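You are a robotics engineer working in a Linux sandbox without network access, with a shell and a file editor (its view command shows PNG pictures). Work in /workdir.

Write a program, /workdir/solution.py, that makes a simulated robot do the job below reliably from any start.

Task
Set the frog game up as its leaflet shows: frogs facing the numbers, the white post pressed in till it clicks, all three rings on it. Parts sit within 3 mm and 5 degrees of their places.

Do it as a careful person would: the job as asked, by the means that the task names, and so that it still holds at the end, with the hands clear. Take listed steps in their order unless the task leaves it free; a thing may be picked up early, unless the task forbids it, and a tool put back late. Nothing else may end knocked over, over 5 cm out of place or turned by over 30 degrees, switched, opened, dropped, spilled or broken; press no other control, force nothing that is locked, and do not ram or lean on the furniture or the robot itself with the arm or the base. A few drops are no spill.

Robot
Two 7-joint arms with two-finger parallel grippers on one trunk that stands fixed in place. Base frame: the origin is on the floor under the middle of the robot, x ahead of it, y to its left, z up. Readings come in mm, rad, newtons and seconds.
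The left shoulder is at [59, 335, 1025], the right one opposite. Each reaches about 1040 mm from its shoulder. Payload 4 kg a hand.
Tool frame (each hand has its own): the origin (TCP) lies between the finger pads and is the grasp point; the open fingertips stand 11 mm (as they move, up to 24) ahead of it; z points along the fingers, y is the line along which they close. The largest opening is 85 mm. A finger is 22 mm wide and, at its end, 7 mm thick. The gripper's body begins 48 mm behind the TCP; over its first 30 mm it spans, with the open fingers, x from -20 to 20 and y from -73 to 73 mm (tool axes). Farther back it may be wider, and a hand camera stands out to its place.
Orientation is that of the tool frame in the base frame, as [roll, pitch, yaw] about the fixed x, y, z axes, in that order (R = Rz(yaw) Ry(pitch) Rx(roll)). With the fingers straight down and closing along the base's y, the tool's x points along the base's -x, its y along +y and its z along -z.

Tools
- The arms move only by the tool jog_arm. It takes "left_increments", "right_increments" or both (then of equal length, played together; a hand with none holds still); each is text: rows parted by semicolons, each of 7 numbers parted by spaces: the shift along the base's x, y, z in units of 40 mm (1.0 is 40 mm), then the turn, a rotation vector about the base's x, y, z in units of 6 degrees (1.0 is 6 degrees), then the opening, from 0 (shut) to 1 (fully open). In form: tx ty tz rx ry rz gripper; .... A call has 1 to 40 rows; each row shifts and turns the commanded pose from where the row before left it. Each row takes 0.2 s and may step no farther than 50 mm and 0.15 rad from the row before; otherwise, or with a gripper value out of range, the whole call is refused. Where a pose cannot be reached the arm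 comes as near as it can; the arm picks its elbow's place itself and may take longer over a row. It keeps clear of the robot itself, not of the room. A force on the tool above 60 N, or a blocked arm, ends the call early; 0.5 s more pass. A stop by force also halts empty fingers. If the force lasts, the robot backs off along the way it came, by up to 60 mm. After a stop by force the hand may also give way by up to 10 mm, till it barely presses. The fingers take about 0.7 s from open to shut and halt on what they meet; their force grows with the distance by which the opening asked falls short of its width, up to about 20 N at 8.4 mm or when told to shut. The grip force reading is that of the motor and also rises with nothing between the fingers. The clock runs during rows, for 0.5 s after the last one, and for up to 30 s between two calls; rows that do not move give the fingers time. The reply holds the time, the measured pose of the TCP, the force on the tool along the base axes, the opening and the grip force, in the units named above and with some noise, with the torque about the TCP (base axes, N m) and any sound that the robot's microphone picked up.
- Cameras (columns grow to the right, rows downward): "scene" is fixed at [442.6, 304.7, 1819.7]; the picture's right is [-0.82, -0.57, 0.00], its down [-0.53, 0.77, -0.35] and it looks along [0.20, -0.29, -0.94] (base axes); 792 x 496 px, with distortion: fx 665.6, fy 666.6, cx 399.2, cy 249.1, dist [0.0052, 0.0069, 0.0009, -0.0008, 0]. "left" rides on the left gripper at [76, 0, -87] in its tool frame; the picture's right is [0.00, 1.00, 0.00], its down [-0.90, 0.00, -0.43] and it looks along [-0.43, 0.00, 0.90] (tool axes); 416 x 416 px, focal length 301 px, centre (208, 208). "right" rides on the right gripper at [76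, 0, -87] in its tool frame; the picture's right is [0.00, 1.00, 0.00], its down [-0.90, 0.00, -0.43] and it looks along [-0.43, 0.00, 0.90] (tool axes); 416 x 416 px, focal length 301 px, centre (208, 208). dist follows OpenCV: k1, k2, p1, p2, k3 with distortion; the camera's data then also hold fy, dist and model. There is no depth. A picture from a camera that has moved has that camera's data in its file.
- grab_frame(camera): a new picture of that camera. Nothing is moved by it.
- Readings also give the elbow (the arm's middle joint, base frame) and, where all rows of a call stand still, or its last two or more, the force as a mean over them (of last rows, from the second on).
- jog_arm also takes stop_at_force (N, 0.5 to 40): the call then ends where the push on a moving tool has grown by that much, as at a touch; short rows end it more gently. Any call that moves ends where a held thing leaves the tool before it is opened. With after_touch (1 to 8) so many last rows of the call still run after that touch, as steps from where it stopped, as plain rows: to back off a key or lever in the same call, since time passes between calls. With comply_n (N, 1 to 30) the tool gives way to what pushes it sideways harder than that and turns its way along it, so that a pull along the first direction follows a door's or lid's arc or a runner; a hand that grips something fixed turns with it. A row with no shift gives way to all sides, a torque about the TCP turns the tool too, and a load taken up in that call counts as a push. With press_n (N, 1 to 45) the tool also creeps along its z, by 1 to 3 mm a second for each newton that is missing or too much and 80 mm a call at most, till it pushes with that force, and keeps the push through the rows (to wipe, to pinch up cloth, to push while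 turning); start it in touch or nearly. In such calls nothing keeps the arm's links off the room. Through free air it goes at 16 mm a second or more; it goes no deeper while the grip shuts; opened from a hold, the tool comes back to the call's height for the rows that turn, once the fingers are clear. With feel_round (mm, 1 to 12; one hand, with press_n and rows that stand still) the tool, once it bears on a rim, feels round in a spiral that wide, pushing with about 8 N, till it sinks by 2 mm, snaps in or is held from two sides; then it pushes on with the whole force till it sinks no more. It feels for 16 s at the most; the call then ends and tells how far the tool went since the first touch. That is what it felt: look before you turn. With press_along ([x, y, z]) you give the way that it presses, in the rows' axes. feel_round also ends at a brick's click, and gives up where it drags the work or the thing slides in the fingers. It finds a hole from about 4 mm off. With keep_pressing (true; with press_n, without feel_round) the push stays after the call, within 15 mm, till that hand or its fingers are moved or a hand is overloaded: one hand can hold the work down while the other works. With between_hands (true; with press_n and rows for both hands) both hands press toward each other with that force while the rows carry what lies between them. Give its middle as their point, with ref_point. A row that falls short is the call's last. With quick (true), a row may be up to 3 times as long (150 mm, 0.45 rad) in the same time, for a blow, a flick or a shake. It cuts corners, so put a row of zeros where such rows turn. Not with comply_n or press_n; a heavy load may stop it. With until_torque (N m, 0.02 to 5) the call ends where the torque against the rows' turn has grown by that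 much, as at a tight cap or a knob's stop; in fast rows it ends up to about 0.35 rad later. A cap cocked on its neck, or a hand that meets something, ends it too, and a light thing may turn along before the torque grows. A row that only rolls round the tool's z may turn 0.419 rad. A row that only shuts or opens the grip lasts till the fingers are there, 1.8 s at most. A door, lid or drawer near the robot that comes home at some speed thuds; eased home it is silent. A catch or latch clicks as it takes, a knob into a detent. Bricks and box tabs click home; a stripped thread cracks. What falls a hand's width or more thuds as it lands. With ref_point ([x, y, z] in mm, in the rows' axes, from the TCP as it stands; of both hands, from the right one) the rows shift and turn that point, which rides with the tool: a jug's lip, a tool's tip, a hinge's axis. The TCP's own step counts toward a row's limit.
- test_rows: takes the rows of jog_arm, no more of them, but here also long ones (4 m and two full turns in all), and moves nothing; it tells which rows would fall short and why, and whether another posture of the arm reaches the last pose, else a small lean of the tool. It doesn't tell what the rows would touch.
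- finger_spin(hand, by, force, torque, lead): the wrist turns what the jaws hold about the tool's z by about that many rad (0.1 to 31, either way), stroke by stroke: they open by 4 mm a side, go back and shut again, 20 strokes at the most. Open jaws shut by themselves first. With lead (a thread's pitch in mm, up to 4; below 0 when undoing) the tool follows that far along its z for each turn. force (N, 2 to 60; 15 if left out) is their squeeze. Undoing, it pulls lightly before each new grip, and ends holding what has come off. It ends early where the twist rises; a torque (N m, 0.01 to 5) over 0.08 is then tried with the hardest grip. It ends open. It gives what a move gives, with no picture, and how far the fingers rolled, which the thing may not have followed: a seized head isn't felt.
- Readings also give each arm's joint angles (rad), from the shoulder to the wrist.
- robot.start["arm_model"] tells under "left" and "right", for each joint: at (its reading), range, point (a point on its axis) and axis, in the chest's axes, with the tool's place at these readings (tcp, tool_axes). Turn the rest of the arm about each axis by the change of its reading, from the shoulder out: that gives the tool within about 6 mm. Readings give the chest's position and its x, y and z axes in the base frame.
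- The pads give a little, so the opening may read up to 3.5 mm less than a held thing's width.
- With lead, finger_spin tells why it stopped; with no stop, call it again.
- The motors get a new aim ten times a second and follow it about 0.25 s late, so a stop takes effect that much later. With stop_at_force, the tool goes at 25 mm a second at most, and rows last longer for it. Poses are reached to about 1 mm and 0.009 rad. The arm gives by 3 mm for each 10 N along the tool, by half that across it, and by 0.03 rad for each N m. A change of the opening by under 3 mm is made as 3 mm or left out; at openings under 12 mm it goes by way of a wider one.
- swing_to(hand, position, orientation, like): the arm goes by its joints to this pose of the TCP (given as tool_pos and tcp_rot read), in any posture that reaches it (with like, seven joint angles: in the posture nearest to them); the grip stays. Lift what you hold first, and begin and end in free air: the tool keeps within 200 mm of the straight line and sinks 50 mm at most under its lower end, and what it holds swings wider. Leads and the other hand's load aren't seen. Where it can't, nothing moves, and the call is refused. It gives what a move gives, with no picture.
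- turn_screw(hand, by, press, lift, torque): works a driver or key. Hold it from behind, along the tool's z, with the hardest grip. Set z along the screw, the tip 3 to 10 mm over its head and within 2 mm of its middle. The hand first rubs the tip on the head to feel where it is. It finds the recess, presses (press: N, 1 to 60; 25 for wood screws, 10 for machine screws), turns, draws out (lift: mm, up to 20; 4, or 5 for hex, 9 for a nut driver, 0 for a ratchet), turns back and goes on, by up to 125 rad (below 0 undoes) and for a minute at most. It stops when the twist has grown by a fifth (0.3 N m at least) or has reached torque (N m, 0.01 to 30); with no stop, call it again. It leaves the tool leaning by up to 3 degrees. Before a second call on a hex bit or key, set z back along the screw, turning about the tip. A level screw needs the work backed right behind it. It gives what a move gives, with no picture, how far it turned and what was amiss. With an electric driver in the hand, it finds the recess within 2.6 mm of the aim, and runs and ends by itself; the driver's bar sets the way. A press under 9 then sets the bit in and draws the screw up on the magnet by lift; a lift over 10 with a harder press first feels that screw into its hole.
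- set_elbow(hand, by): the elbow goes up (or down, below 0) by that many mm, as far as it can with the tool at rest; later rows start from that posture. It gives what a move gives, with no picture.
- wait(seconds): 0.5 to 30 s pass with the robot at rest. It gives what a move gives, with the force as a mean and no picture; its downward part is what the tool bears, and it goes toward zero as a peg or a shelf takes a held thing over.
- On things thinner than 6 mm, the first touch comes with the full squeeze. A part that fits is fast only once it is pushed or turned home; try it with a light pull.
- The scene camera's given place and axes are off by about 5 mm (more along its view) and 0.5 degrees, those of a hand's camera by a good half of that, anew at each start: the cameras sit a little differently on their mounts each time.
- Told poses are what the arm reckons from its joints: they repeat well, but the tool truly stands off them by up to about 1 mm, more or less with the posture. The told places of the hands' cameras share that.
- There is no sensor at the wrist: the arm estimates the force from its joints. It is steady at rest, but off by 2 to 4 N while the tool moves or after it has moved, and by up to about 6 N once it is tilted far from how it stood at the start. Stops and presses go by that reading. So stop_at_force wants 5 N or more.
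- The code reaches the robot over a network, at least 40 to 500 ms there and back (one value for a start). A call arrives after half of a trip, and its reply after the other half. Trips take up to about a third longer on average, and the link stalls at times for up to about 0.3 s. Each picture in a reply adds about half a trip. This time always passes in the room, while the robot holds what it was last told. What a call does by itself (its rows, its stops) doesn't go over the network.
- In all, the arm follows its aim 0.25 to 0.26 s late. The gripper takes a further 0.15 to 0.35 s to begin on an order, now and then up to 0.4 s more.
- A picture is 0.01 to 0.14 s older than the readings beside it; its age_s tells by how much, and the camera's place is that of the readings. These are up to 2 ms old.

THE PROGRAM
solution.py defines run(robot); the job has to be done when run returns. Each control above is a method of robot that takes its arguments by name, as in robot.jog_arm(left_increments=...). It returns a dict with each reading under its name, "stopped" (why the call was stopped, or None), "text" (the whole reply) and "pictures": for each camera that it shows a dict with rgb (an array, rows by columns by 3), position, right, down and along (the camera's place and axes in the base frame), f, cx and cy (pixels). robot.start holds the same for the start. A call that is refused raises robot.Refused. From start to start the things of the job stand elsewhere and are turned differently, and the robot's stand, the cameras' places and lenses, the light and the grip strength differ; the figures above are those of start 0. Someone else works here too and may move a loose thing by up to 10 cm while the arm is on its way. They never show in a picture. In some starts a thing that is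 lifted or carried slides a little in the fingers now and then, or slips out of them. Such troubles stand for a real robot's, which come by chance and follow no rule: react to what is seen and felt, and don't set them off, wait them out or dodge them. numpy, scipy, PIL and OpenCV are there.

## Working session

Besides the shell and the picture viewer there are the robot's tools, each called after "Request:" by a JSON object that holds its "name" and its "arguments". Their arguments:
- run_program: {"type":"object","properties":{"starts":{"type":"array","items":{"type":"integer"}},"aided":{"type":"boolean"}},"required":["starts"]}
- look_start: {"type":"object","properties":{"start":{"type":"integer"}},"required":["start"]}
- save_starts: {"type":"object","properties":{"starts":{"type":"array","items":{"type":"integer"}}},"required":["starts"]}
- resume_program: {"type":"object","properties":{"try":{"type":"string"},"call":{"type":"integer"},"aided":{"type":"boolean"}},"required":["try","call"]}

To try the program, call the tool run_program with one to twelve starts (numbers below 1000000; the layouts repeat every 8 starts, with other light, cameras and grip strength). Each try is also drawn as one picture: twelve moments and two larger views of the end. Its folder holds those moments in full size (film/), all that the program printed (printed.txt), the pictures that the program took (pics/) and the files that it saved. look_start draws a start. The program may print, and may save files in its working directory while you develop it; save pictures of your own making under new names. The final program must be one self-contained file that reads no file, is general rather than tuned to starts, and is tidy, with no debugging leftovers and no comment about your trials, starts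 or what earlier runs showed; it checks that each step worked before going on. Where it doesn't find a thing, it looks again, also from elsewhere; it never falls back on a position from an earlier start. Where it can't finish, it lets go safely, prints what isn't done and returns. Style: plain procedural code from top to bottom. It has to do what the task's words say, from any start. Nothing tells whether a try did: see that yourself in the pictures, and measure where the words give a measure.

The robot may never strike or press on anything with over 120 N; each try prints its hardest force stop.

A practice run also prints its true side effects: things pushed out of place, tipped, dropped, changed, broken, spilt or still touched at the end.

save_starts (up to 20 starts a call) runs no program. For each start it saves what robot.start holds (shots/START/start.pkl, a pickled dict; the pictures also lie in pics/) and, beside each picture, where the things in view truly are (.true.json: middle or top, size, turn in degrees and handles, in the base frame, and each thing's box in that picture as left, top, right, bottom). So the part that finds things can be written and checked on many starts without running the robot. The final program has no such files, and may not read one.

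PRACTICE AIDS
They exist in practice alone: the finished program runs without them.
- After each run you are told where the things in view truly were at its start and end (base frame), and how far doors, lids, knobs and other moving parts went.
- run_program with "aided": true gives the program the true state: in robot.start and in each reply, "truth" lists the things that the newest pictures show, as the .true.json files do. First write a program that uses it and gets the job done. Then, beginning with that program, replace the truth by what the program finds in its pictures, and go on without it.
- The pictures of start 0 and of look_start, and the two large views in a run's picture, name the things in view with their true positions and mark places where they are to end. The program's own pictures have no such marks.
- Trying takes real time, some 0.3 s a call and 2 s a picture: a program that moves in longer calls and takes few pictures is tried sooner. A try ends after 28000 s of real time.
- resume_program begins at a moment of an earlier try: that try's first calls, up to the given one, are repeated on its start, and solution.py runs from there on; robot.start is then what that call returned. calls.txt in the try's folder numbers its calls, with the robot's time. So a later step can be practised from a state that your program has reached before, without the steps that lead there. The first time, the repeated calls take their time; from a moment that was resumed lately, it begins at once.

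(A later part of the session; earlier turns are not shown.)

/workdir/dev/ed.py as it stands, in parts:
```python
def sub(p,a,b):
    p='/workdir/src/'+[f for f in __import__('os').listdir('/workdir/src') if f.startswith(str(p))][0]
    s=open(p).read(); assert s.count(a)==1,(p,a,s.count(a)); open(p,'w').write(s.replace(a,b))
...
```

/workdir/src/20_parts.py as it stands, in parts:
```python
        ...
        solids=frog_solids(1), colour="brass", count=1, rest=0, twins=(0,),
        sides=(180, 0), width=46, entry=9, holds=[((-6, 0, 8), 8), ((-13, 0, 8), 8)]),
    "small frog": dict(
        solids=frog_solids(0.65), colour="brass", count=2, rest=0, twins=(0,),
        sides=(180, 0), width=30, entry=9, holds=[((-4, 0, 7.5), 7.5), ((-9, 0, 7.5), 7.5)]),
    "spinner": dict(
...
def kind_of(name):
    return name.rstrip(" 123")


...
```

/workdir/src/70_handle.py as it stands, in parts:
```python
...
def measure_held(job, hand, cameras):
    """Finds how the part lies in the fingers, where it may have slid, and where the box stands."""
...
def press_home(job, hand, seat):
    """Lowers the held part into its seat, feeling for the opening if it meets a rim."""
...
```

```bash
cd /workdir && cat src/70_handle.py src/80_run.py dev/dbg.py dev/mk.py dev/ed.py dev/lib.py
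```

```text
# ---------------------------------------------------------------- handling parts

IN_HAND = (2.5, 0.3, 2.5, 0.4, 3, 0.4)
BOX_LEEWAY = (1.5, 1.5, 1, 0.15, 0.15, 0.5)
DOWNWARD = [0, 0, -1]


def confirm(job, hand, name):
    """Measures a standing thing anew from where the hand is."""
    if not still_there(job, [take_view(job, hand)], name):
        job["doubted"].append(job["poses"][name])
        forget(job, name)
        raise RuntimeError(f"the {name} is not where it was")


def lift(job, hand, height):
    slide(job, hand, raised(tool_pose(job, hand), height), 5)


def take(job, way):
    name, hand = way["name"], way["hand"]
    pick = job["poses"][name] @ way["grip"]
    top = max(corners[:, 2].max() for corners, _ in solids_of(job, [name]))
    job["opening"][hand] = way["opening"]
    travel(job, hand, raised(pick, max(top + 35 - pick[2, 3], 55)))
    confirm(job, hand, name)
    pick = job["poses"][name] @ way["grip"]
    slide(job, hand, raised(pick, tool_pose(job, hand)[2, 3] - pick[2, 3]), 5)
    if slide(job, hand, raised(pick, 4), 5, stop_at_force=12) or slide(job, hand, pick, 2):
        raise RuntimeError(f"the fingers met something on their way to the {name}")
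    if abs(set_opening(job, hand, 0) - facts(name)["width"] + 1) > 3:
        raise RuntimeError(f"the fingers missed the {name}")
    off = difference(pick, tool_pose(job, hand)) * (1, 0, 1, 0, 1, 0)
    job["held"][hand] = (name, inv(nudged(way["grip"], off)))
    job["aim"] = (inv(job["poses"]["box"]) @ way["end"], way["seats"])
    lift(job, hand, 22)


def over_seat(job, hand, seat, height):
    """The tool pose that holds its part at a height over a seat."""
    return raised(job["poses"]["box"] @ seat, height) @ inv(job["held"][hand][1])


def height_over(job, name, seat):
    return (job["poses"][name] - job["poses"]["box"] @ seat)[2, 3]


def side_viewpoint(job, hand, seat):
    """Where the free hand's camera sees the held part over its seat, past the fingers' side."""
    name, watcher = job["held"][hand][0], OTHER[hand]
    points = part_skin(kind_of(name))
    points = apply(raised(job["poses"]["box"] @ seat, 15), points[::len(points) // 40 + 1])
    across = tool_pose(job, hand)[:3, 1]
    across = across * np.sign(across @ (job["shoulder"][watcher] - points[0]))
    return viewpoint(job, watcher, points, across + 0.8 * UP, 270, [name])


def watch(job, hand, seat):
    """Brings the free hand to look on, if there is room. Returns the hands that see the part."""
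    watcher = OTHER[hand]
    job["opening"][watcher] = WIDE_OPEN
    try:
        travel(job, watcher, side_viewpoint(job, hand, seat))
    except RuntimeError:
        if hand not in job["held"]:
            raise
        withdraw(job, watcher)
        return [hand]
    return [hand, watcher]


def measure_held(job, hand, cameras):
    """Finds how the part lies in the fingers, where it may have slid, and where the box stands."""
    name, tool = job["held"][hand][0], tool_pose(job, hand)
    views = [take_view(job, camera) for camera in cameras]
    box, expected = job["poses"]["box"], job["poses"][name]
    slid = scan(job, views, name, expected, 18, 1.5, range(-18, 19, 3), tool @ frame(roll=90))[1]
    results = []
    for start, doubt in ((expected, 0), (slid, 0.04)):
        put_at(job, "box", box)
        put_at(job, name, start)
        fit(job, views, {name: IN_HAND, "box": BOX_LEEWAY})
        results.append((score(job, views, name) - doubt, job["poses"][name], job["poses"]["box"]))
    _, pose, box = max(results, key=lambda result: result[0])
    put_at(job, "box", box)
    put_at(job, name, pose)
    job["held"][hand] = (name, inv(tool) @ pose)
    return views


def press_home(job, hand, seat):
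    """Lowers the held part into its seat, feeling for the opening if it meets a rim."""
    name = job["held"][hand][0]
    slide(job, hand, over_seat(job, hand, seat, 4), 1.5, stop_at_force=9)
    if height_over(job, name, seat) > 6:
        stay(job, hand, 3, press_n=12, press_along=DOWNWARD, feel_round=4)
    stay(job, hand, 5, press_n=12, press_along=DOWNWARD)


def release(job, hand):
    name, _ = job["held"].pop(hand)
    set_opening(job, hand, facts(name)["width"] + 7)
    lift(job, hand, 30)


def deliver(job):
    """Brings the held part to its seat, or to its place on the table, and lets go of it there."""
    (hand, (name, _)), = job["held"].items()
    seat, seats = job["aim"]
    entry = facts(name)["entry"] if seats else 0
    put_at(job, "box", upright(job, "box", job["poses"]["box"]))
    travel(job, hand, over_seat(job, hand, seat, entry + 25))
    cameras = watch(job, hand, seat)
    for heights in ((14, 6), (3.5, 1.5)):
        views = measure_held(job, hand, cameras)
        seen = showing(job, views, "box", job["poses"]["box"])
        if seats and seen and score(job, seen, "box") < GOOD_SCORE:
            raise RuntimeError("the box is not where it was")
        for height in heights:
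            slide(job, hand, over_seat(job, hand, seat, entry + height), 2)
    if seats:
        press_home(job, hand, seat)
        measure_held(job, hand, cameras)
        if height_over(job, name, seat) > 3:
            raise RuntimeError(f"the {name} did not go into its seat")
    else:
        stay(job, hand, 5, press_n=7, press_along=DOWNWARD)
    release(job, hand)
    views = [take_view(job, camera) for camera in cameras]
    if seats:
        job["seated"][name] = seat
        check_seat(job, views, name)
        if name not in job["seated"]:
            raise RuntimeError(f"the {name} has left its seat")
    else:
        put_at(job, name, upright(job, name, job["poses"][name]))
    withdraw(job, OTHER[hand])


def click_post(job):
    """Presses on the seated post's top with shut fingers, harder each time, till it clicks."""
    top = job["poses"]["post"] @ frame((0, 0, POST_PROFILE[-1][1]))
    tips = [frame(top[:3, 3], yaw, lean) @ FINGERS_DOWN @ frame((0, 0, -finger_reach(0)))
            for yaw, lean in product(range(0, 360, 15), (0, 8))]
    heights = widened(relief(job, solids_of(job, set(job["poses"]) - {"post"})), 5)
    hand, tip = min(product(SIDE, tips), key=lambda option: strain(job, *option) + np.radians(
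        angle_between(option[1][:3, 2], -UP)) + 100 * (not clear(job, heights, option[1], hand_skin(0), 6)))
    job["opening"][hand] = 0
    travel(job, hand, raised(tip, 30))
    for force in (22, 33, 42):
        slide(job, hand, raised(tip, 5), 5)
        slide(job, hand, raised(tip, -3), 1.5, stop_at_force=8)
        stay(job, hand, 4, press_n=force, press_along=DOWNWARD)
        if job["clicked"]:
            break
    lift(job, hand, 30)


def drag_box(job, place):
    """Slides the box, with a finger in each of its outer front holes."""
    box = job["poses"]["box"]
    grip = frame((-68, 0, -9), 180, 10) @ FINGERS_DOWN @ frame((0, 0, -finger_reach(65)))
    hand = min(SIDE, key=lambda hand: strain(job, hand, np.array([box, place]) @ grip).sum())
    job["opening"][hand] = WIDE_OPEN
    travel(job, hand, raised(box @ grip, 70))
    confirm(job, hand, "box")
    box = job["poses"]["box"]
    slide(job, hand, raised(box @ grip, 20), 10)
    if slide(job, hand, box @ grip, 4, stop_at_force=12) or abs(set_opening(job, hand, 0) - 67) > 9:
        raise RuntimeError("the fingers missed the holes of the box")
    job["box dragged"] = True
    for _ in range(3):
        grip = inv(box) @ tool_pose(job, hand)
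        follow(job, hand, [pose @ grip for pose in line(box, place, 3) + [place]])
        put_at(job, "box", upright(job, "box", tool_pose(job, hand) @ inv(grip)))
        views = [take_view(job, hand)]
        put_at(job, "box", scan(job, views, "box", job["poses"]["box"], 12, 2, range(-9, 10))[1])
        fit(job, views, {"box": ON_TABLE})
        box = job["poses"]["box"]
        if close(box, place, 3, 1.5):
            break
    set_opening(job, hand, 80)
    lift(job, hand, 70)
    confirm(job, hand, "box")


# ---------------------------------------------------------------- the job

ATTEMPTS = 10


def begin(robot):
    chest, axes = np.array(robot.start["chest position"]), np.array(robot.start["chest axes"])
    return {"robot": robot, "now": robot.start, "table": chest[2] - 285,
            "shoulder": {hand: chest + (59, 335 * SIDE[hand], 0) @ axes for hand in SIDE},
            "opening": dict.fromkeys(SIDE, WIDE_OPEN), "lenses": dict.fromkeys(SIDE, np.eye(4)),
            "gains": {}, "poses": {}, "seated": {}, "held": {}, "doubted": [],
            "calibrated": False, "clicked": False, "box dragged": False}


def assemble(job):
    """Does the leaflet's open steps in their order."""
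    if not job["seated"] and not job["held"] and not job["box dragged"]:
        place = best_box_place(job)
        if not close(place, job["poses"]["box"], 2, 1):
            drag_box(job, place)
    while open_steps(job):
        if not job["held"]:
            if open_steps(job)[0][0] == "ring" and not job["clicked"]:
                click_post(job)
            take(job, next_way(job, *open_steps(job)[0]))
        deliver(job)


def inspect(job):
    """Looks the finished game over from the front, with either hand."""
    middle = [apply(job["poses"]["box"], (0, 0, 25))]
    front = heading(job["poses"]["box"]) + 180
    review(job, [look(job, hand, middle, bearing(front - 25 * SIDE[hand], 35), 290) for hand in SIDE])
    if open_steps(job) or missing(job, "box"):
        raise RuntimeError("a part has left its seat")


def back_off(job):
    """Frees the fingers of what they don't hold, and raises the hands that are low."""
    for hand in SIDE:
        if hand not in job["held"]:
            set_opening(job, hand, job["now"][f"{hand}_gripper_width"] + 7)
        if tool_pose(job, hand)[2, 3] < job["table"] + 190:
            lift(job, hand, 50)


def put_aside(job):
    """Sets a part that is still held on a free place of the table."""
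    for hand, (name, in_hand) in list(job["held"].items()):
        place = min(free_places(job, name), key=lambda place: strain(job, hand, place @ inv(in_hand)))
        travel(job, hand, raised(place, 15) @ inv(in_hand))
        slide(job, hand, raised(place, -5) @ inv(in_hand), 2, stop_at_force=7)
        release(job, hand)


def clear_hands(job):
    for hand in SIDE:
        withdraw(job, hand)


def attempt(job, *actions):
    """Does the actions in turn. Tells whether all of them worked."""
    try:
        for action in actions:
            action(job)
    except (RuntimeError, job["robot"].Refused) as trouble:
        print(f"Trouble: {trouble}.")
        return False
    return True


def run(robot):
    job = begin(robot)
    for _ in range(ATTEMPTS):
        if attempt(job, survey, assemble, inspect):
            break
        attempt(job, back_off)
    attempt(job, put_aside)
    attempt(job, clear_hands)
    undone = [kind for kind, _ in open_steps(job)] + ["the post's click"] * (not job["clicked"])
    print("Not set up: " + ", ".join(undone) if undone else "The frog game is set up.")
import pickle,time
TR={'frog game box':'box','red back board':'red board','blue side board':'blue board','brass bridge':'bridge','big brass frog':'big frog','small brass frog':'small frog','paddle spinner':'spinner','throwing ring':'ring','white ring post':'post'}
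def truth_poses(things):
    P={};n={}
    for t in things:
        k=TR.get(t['name'])
        if not k: continue
        n[k]=n.get(k,0)+1; name=names_of(k)[n[k]-1]
        z={'box':t['foot_top_z'][0]+64,'spinner':t['centre'][2]}.get(k,t['foot_top_z'][0])
        T=frame((*t['centre'][:2],z),t['yaw']+90)
        if 'frog' in k: T=T@frame((2.0 if 'big' in k else 1.3,0,0))
        if k=='box': T=T@frame((1,0,0))
        P[name]=T
    if 'red board' in P: P['holder']=P['red board']@frame((-52,0,-5))
    return P
def show(T): return '(%.1f %.1f %.1f | %.1f %.1f %.1f)'%(*T[:3,3],*Rotation.from_matrix(T[:3,:3]).as_euler('ZYX',degrees=True))
def f6(v): return '['+' '.join('%.2f'%x for x in v)+']'
DBG={}
say=print
def print(*a):
    say(*a,file=open('log.txt','a'))
    if str(a[0]).startswith(('Trouble','Not set','The frog')): say(*a,'#%d'%DBG['job']['robot'].n)
def slim(job): return pickle.loads(pickle.dumps({k:({a:b for a,b in v.items() if a not in('pictures','truth','text')} if k=='now' else v) for k,v in job.items() if k!='robot'}))
class Spy:
    def __init__(s,robot): s.r=robot; s.n=0; s.truth={}; s.k=0; s.tag=''
    def __getattr__(s,n):
        f=getattr(s.r,n)
        if not callable(f) or n=='Refused': return f
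        def g(**kw):
            s.n+=1; r=f(**kw); job=DBG.get('job')
            if n=='grab_frame':
                for t in r.get('truth') or []: s.truth[(t['name'],*t['centre'])]=t
                pickle.dump((kw['camera'],r['pictures'][kw['camera']],slim(job),r.get('truth')),open('v%03d.pkl'%s.n,'wb'))
            elif n!='jog_arm' or 'press_n' in kw or r['stopped'] or 'sound' in r['text'] or 'heard' in r['text']:
                h=kw.get('hand') or ('left' if 'left_increments' in kw else 'right')
                extra=[l for l in r['text'].split('\n') if not l.startswith(('left','right','chest','t:'))]
                print('    #%d'%s.n,n[:5],[(k[:5],v) for k,v in kw.items() if k in('press_n','feel_round','stop_at_force','comply_n','hand')],r.get(h+'_ft_force'),r.get(h+'_gripper_width'),' | '.join(extra).replace('; the commanded pose is now the measured one','').replace('tool went since the first touch','went')[:170])
            return r
        return g
def wrap(name,after):
    f=globals()[name]
    def g(*a,**k):
        before=slim(a[0]) if isinstance(a[0],dict) else None
        r=f(*a,**k); after(before,r,*a,**k); return r
    globals()[name]=g
def _fit(b,r,job,views,leeway,*a):
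    if DBG.get('q'): return
    out=[]
    for n in leeway:
        if n in SIDE: out.append(n+f6(difference(np.eye(4),job['lenses'][n])))
        else:
            P=pivot_of(job,n); out.append('%s %.2f %s'%(n,score(job,views,n),f6(difference(b['poses'][n],job['poses'][n]))))
    print('  #%d fit'%job['robot'].n,'; '.join(out))
def _follow(b,r,job,hand,poses,**k):
    if hand in job['held'] and 'aim' in job:
        n=job['held'][hand][0]; d=difference(job['poses']['box']@job['aim'][0],job['poses'][n])
        if k and 'press_n' not in k or 'press_n' in k: print('    #%d off seat'%job['robot'].n,f6(d),job['now'][hand+'_ft_force'])
def _travel(b,r,job,hand,goal):
    q=np.degrees(job['now'][hand+'_joint angles']); p=posture(job,hand,goal); e=norm(p[3]-job['now'][hand+'_elbow'])
    if e>200 or abs(q[4]+q[6]-p[2])>40: print('  #%d odd posture'%job['robot'].n,hand,q.round(),np.round(p[:3]),round(e))
def _way(b,r,job,*a): print('==',r['name'],r['hand'],'cost %.1f'%r['cost'],'' if r['seats'] else 'STOPOVER '+show(r['end']),'t',job['now']['t'],'call',job['robot'].n)
def _watch(b,r,job,hand,seat):
    if len(r)<2: print('  NO WATCHER')
def _survey(b,r,job): print('survey #%d'%job['robot'].n,'; '.join('%s %.0f %.0f %.0f %.0f'%(n,*P[:3,3],heading(P)) for n,P in job['poses'].items() if n not in job['seated']),'MISSING',[m for k in KINDS if k!='holder' for m in missing(job,k)])
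def _sits(b,r,job,views,name):
    if name not in job['seated']: print('  NOT SITTING',name)
def quiet(name):
    f=globals()[name]
    def g(*a,**k):
        DBG['q']=DBG.get('q',0)+1
        try: return f(*a,**k)
        finally: DBG['q']-=1
    globals()[name]=g
wrap('fit',_fit); wrap('follow',_follow); wrap('travel',_travel); wrap('next_way',_way); wrap('watch',_watch); wrap('survey',_survey); wrap('check_seat',_sits); quiet('find_all')
def begin(robot,f=begin):
    if 'STATE' in globals():
        import base64,zlib
        job=f(robot); job.update(pickle.loads(zlib.decompress(base64.b64decode(STATE)))); job['now']=robot.start; job['robot']=Spy(robot); job['robot'].n=STATE_N
    else: job=f(robot); job['robot']=Spy(robot)
    DBG['job']=job
    return job
"""mk.py MAIN [RUN N]: builds the dev solution"""
import sys,glob,pickle,base64,zlib
s=''.join(open(f).read() for f in sorted(glob.glob('/workdir/src/*.py')))+open('/workdir/dev/dbg.py').read()
if len(sys.argv)>2:
    n=int(sys.argv[3]); j=pickle.load(open(glob.glob(f'/workdir/runs/{sys.argv[2]}*/v{n:03d}.pkl')[0],'rb'))[2]
    s+=f'STATE={base64.b64encode(zlib.compress(pickle.dumps(j)))!r}\nSTATE_N={n}\n'
if sys.argv[1]!='-': s+=open(f'/workdir/dev/{sys.argv[1]}.py').read()
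open('/workdir/solution.py','w').write(s); compile(s,'s','exec')
def sub(p,a,b):
    p='/workdir/src/'+[f for f in __import__('os').listdir('/workdir/src') if f.startswith(str(p))][0]
    s=open(p).read(); assert s.count(a)==1,(p,a,s.count(a)); open(p,'w').write(s.replace(a,b))
def redef(p,name,new):
    """replaces the def `name` by the text"""
    import re
    p='/workdir/src/'+[f for f in __import__('os').listdir('/workdir/src') if f.startswith(str(p))][0]
    s=open(p).read(); i=s.index('def %s('%name); m=re.compile(r'\n\n\n(?=\S)|\n*\Z').search(s,i)
    open(p,'w').write((s[:i]+new.strip('\n')+s[m.start():]) if new else s[:i]+s[m.end():])
import os
os.environ["OMP_NUM_THREADS"]=os.environ["OPENBLAS_NUM_THREADS"]="1"
import glob,json,pickle,time,sys,os
exec(''.join(open(f).read() for f in sorted(glob.glob('/workdir/src/*.py'))))
TR={'frog game box':'box','red back board':'red board','blue side board':'blue board','brass bridge':'bridge','big brass frog':'big frog','small brass frog':'small frog','paddle spinner':'spinner','throwing ring':'ring','white ring post':'post'}
def truth_poses(things):
    P={};n={}
    for t in things:
        k=TR.get(t['name'])
        if not k: continue
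        n[k]=n.get(k,0)+1; name=names_of(k)[n[k]-1]
        z={'box':t['foot_top_z'][0]+64,'spinner':t['centre'][2]}.get(k,t['foot_top_z'][0])
        T=frame((*t['centre'][:2],z),t['yaw']+90)
        if 'frog' in k: T=T@frame((2.0 if 'big' in k else 1.3,0,0))
        if k=='box': T=T@frame((1,0,0))
        P[name]=T
    if 'red board' in P: P['holder']=P['red board']@frame((-52,0,-5))
    return P
def layout(s):
    th={}
    for f in sorted(glob.glob(f'/workdir/shots/{s}/pics/*.true.json')):
        for t in json.load(open(f))['things']: th[(t['name'],*t['centre'])]=t
    return truth_poses(th.values())
def fake(s):
    st=pickle.load(open(f'/workdir/shots/{s}/start.pkl','rb'))
    return dict(now=st,shoulder={h:np.array([59,335*SIDE[h],1025.]) for h in SIDE},table=740,poses=layout(s),seated={},held={},opening={'left':85,'right':85},lenses={h:np.eye(4) for h in SIDE},gains={},doubted=[])
def hd(T): return np.degrees(np.arctan2(T[1,0],T[0,0]))
def show(T): return '(%.1f %.1f %.1f | %.1f %.1f %.1f)'%(*T[:3,3],*Rotation.from_matrix(T[:3,:3]).as_euler('ZYX',degrees=True))
class Stub:
    def __init__(s): s.next=None
    def grab_frame(s,camera): return {'pictures':{camera:s.next}}
def blank():
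    return dict(robot=Stub(),shoulder={h:np.array([59,335*SIDE[h],1025.]) for h in SIDE},table=740,poses={},seated={},held={},opening={'left':85,'right':85},lenses={h:np.eye(4) for h in SIDE},gains={},doubted=[])
def as_view(job,h,pic,now):
    job['robot'].next=pic; job['now']=now; v=take_view(job,h); v['raw']=pic['rgb']; return v
def load9(s):
    job=blank(); D=pickle.load(open(f'/workdir/runs/009_start{s}/views.pkl','rb'))
    th={}
    for d in D:
        T=d[3]; T=T['things'] if isinstance(T,dict) else T
        for t in T: th[(t['name'],*t['centre'])]=t
    return job,[as_view(job,*d[:3]) for d in D],truth_poses(th.values())
def classes(v):
    out=np.zeros(v['rgb'].shape,np.float32)
    for c,col in dict(green=(0,150,0),red=(255,0,0),blue=(0,80,255),white=(255,255,255),brass=(255,200,0)).items(): out+=colour_map(v,c)[...,None]*col
    return np.clip(out,0,255).astype(np.uint8)
def save(ims,cols,out='/workdir/v/a.png'):
    ims=list(ims)
    while len(ims)%cols: ims.append(ims[0]*0)
    cv2.imwrite(out,np.vstack([np.hstack(ims[i:i+cols]) for i in range(0,len(ims),cols)])[...,::-1])
def overlay(job,v,names,sc=1):
    im=cv2.resize(v['raw'],None,fx=sc,fy=sc,interpolation=cv2.INTER_CUBIC)
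    for n in names:
        pts,px,nr=outline(v,n,job['poses'][n],blockers(job,v,n,job['poses'][n]))
        if len(px)<1: continue
        off,ok=find_edges(v,n,px,nr,2)
        for a,o in zip((px+.5)*sc-.5,ok): im[int(round(a[1])),int(round(a[0]))]=(0,255,255) if o else (255,0,255)
    return im
def old_view(job,f,h=None):
    d=pickle.load(open(f,'rb')); return as_view(job,h or d['hand'],d,d['reading'])
def f6(v): return '['+' '.join('%.2f'%x for x in v)+']'
def ld(run,n,job=None):
    h,pic,j,truth=pickle.load(open(glob.glob(f'/workdir/runs/{run}*/v{n:03d}.pkl')[0],'rb'))
    j['robot']=Stub(); v=as_view(j,h,pic,j['now']); return j,v
def nums(run): return [int(f[-7:-4]) for f in sorted(glob.glob(f'/workdir/runs/{run}*/v[0-9]*.pkl'))]
def label(im,t): return cv2.putText(im.copy(),str(t),(5,18),0,.6,(255,0,255),2)
```

```bash
cd /workdir && cp -r src bak/src_018 && cat > /tmp/e.py <<'E'
exec(open('/workdir/dev/ed.py').read())
sub(70,'''        press_home(job, hand, seat)
        measure_held(job, hand, cameras)
''','''        press_home(job, hand, seat)
        if kind_of(name) != "ring":
            measure_held(job, hand, cameras)
''')
sub(20,'holds=[((-6, 0, 8), 8), ((-13, 0, 8), 8)]','holds=[((x, 0, 8), 8) for x in (1, -6, -13)]')
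sub(20,'holds=[((-4, 0, 7.5), 7.5), ((-9, 0, 7.5), 7.5)]','holds=[((x, 0, 7.5), 7.5) for x in (1, -4, -9)]')
sub(80,'ATTEMPTS = 10','ATTEMPTS = 3')
E
python /tmp/e.py && python dev/mk.py - && cat runs/018_start2/calls.txt | sed -n 45,60p | cut -c1-400; ls runs/018_start2 | head -50; cat dev/p3.py
```

```text
45 214.5 s jog_arm
46 218.4 s jog_arm
47 218.8 s grab_frame
48 224.8 s jog_arm
49 225.2 s grab_frame
50 226.7 s jog_arm
51 229.9 s jog_arm
52 231.5 s jog_arm
53 233.8 s jog_arm
54 235.9 s jog_arm
55 237.9 s jog_arm
56 240.3 s jog_arm
57 243.4 s jog_arm
58 245.3 s jog_arm
59 250.5 s jog_arm
60 250.9 s grab_frame
calls.txt
film
film.png
log.txt
pics
printed.txt
solution.py
v003.pkl
v005.pkl
v009.pkl
v011.pkl
v014.pkl
v016.pkl
v019.pkl
v021.pkl
v025.pkl
v028.pkl
v030.pkl
v034.pkl
v037.pkl
v042.pkl
v044.pkl
v047.pkl
v049.pkl
v060.pkl
v062.pkl
v064.pkl
v066.pkl
v068.pkl
v071.pkl
v073.pkl
v082.pkl
v083.pkl
v086.pkl
v087.pkl
v092.pkl
v093.pkl
v096.pkl
v097.pkl
v100.pkl
v106.pkl
v109.pkl
v111.pkl
v113.pkl
v115.pkl
v118.pkl
v120.pkl
v122.pkl
v125.pkl
v127.pkl
exec(open('dev/lib.py').read())
cv2.setNumThreads(1)
def set_tool(job,h,T,w):
    job['now']=dict(job['now']); job['now'][h+'_tool_pos']=T[:3,3]; job['now'][h+'_tcp_rot']=Rotation.from_matrix(T[:3,:3]).as_euler('xyz'); job['now'][h+'_gripper_width']=w
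for s in map(int,sys.argv[1:]):
    job=fake(s); f=f'/workdir/v/box{s}.pkl'
    if not os.path.exists(f): pickle.dump(best_box_place(job),open(f,'wb'))
    put_at(job,'box',pickle.load(open(f,'rb'))); out=[]
    for kind,seat in STEPS[:11]:
        w=next_way(job,kind,seat)
        if not w['seats']: put_at(job,w['name'],w['end']); w=next_way(job,kind,seat)
        n,h=w['name'],w['hand']; o=OTHER[h]; st=inv(job['poses']['box'])@w['end']
        P=raised(w['end'],facts(n)['entry']+20); put_at(job,n,P); job['held']={h:(n,inv(w['grip']))}
        set_tool(job,h,P@w['grip'],facts(n)['width']); job['opening']={h:0,o:85}
        set_tool(job,o,frame((520,400*SIDE[o],1010),180,20)@FINGERS_DOWN,85)
        try:
            V=side_viewpoint(job,h,st); eye=(V@LENS)[:3,3]; a=angle_between(eye-P[:3,3],(P@w['grip'])[:3,1]); a=min(a,180-a)
            pts=apply(P,part_skin(kind)); hid=hidden(eye,pts,placed(tool_pose(job,h),hand_solids(int(facts(n)['width'])))+solids_of(job,set(job['poses'])-{n}),0).mean()
            out.append('%s%s a%.0f h%.1f s%.1f'%(kind[:3],h[0].upper(),a,hid,strain(job,o,V)))
        except RuntimeError: out.append(kind[:3]+h[0].upper()+' NONE')
        job['held']={}; job['seated'][n]=st; put_at(job,'box',job['poses']['box'])
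    print(s,' | '.join(out)); sys.stdout.flush()
```

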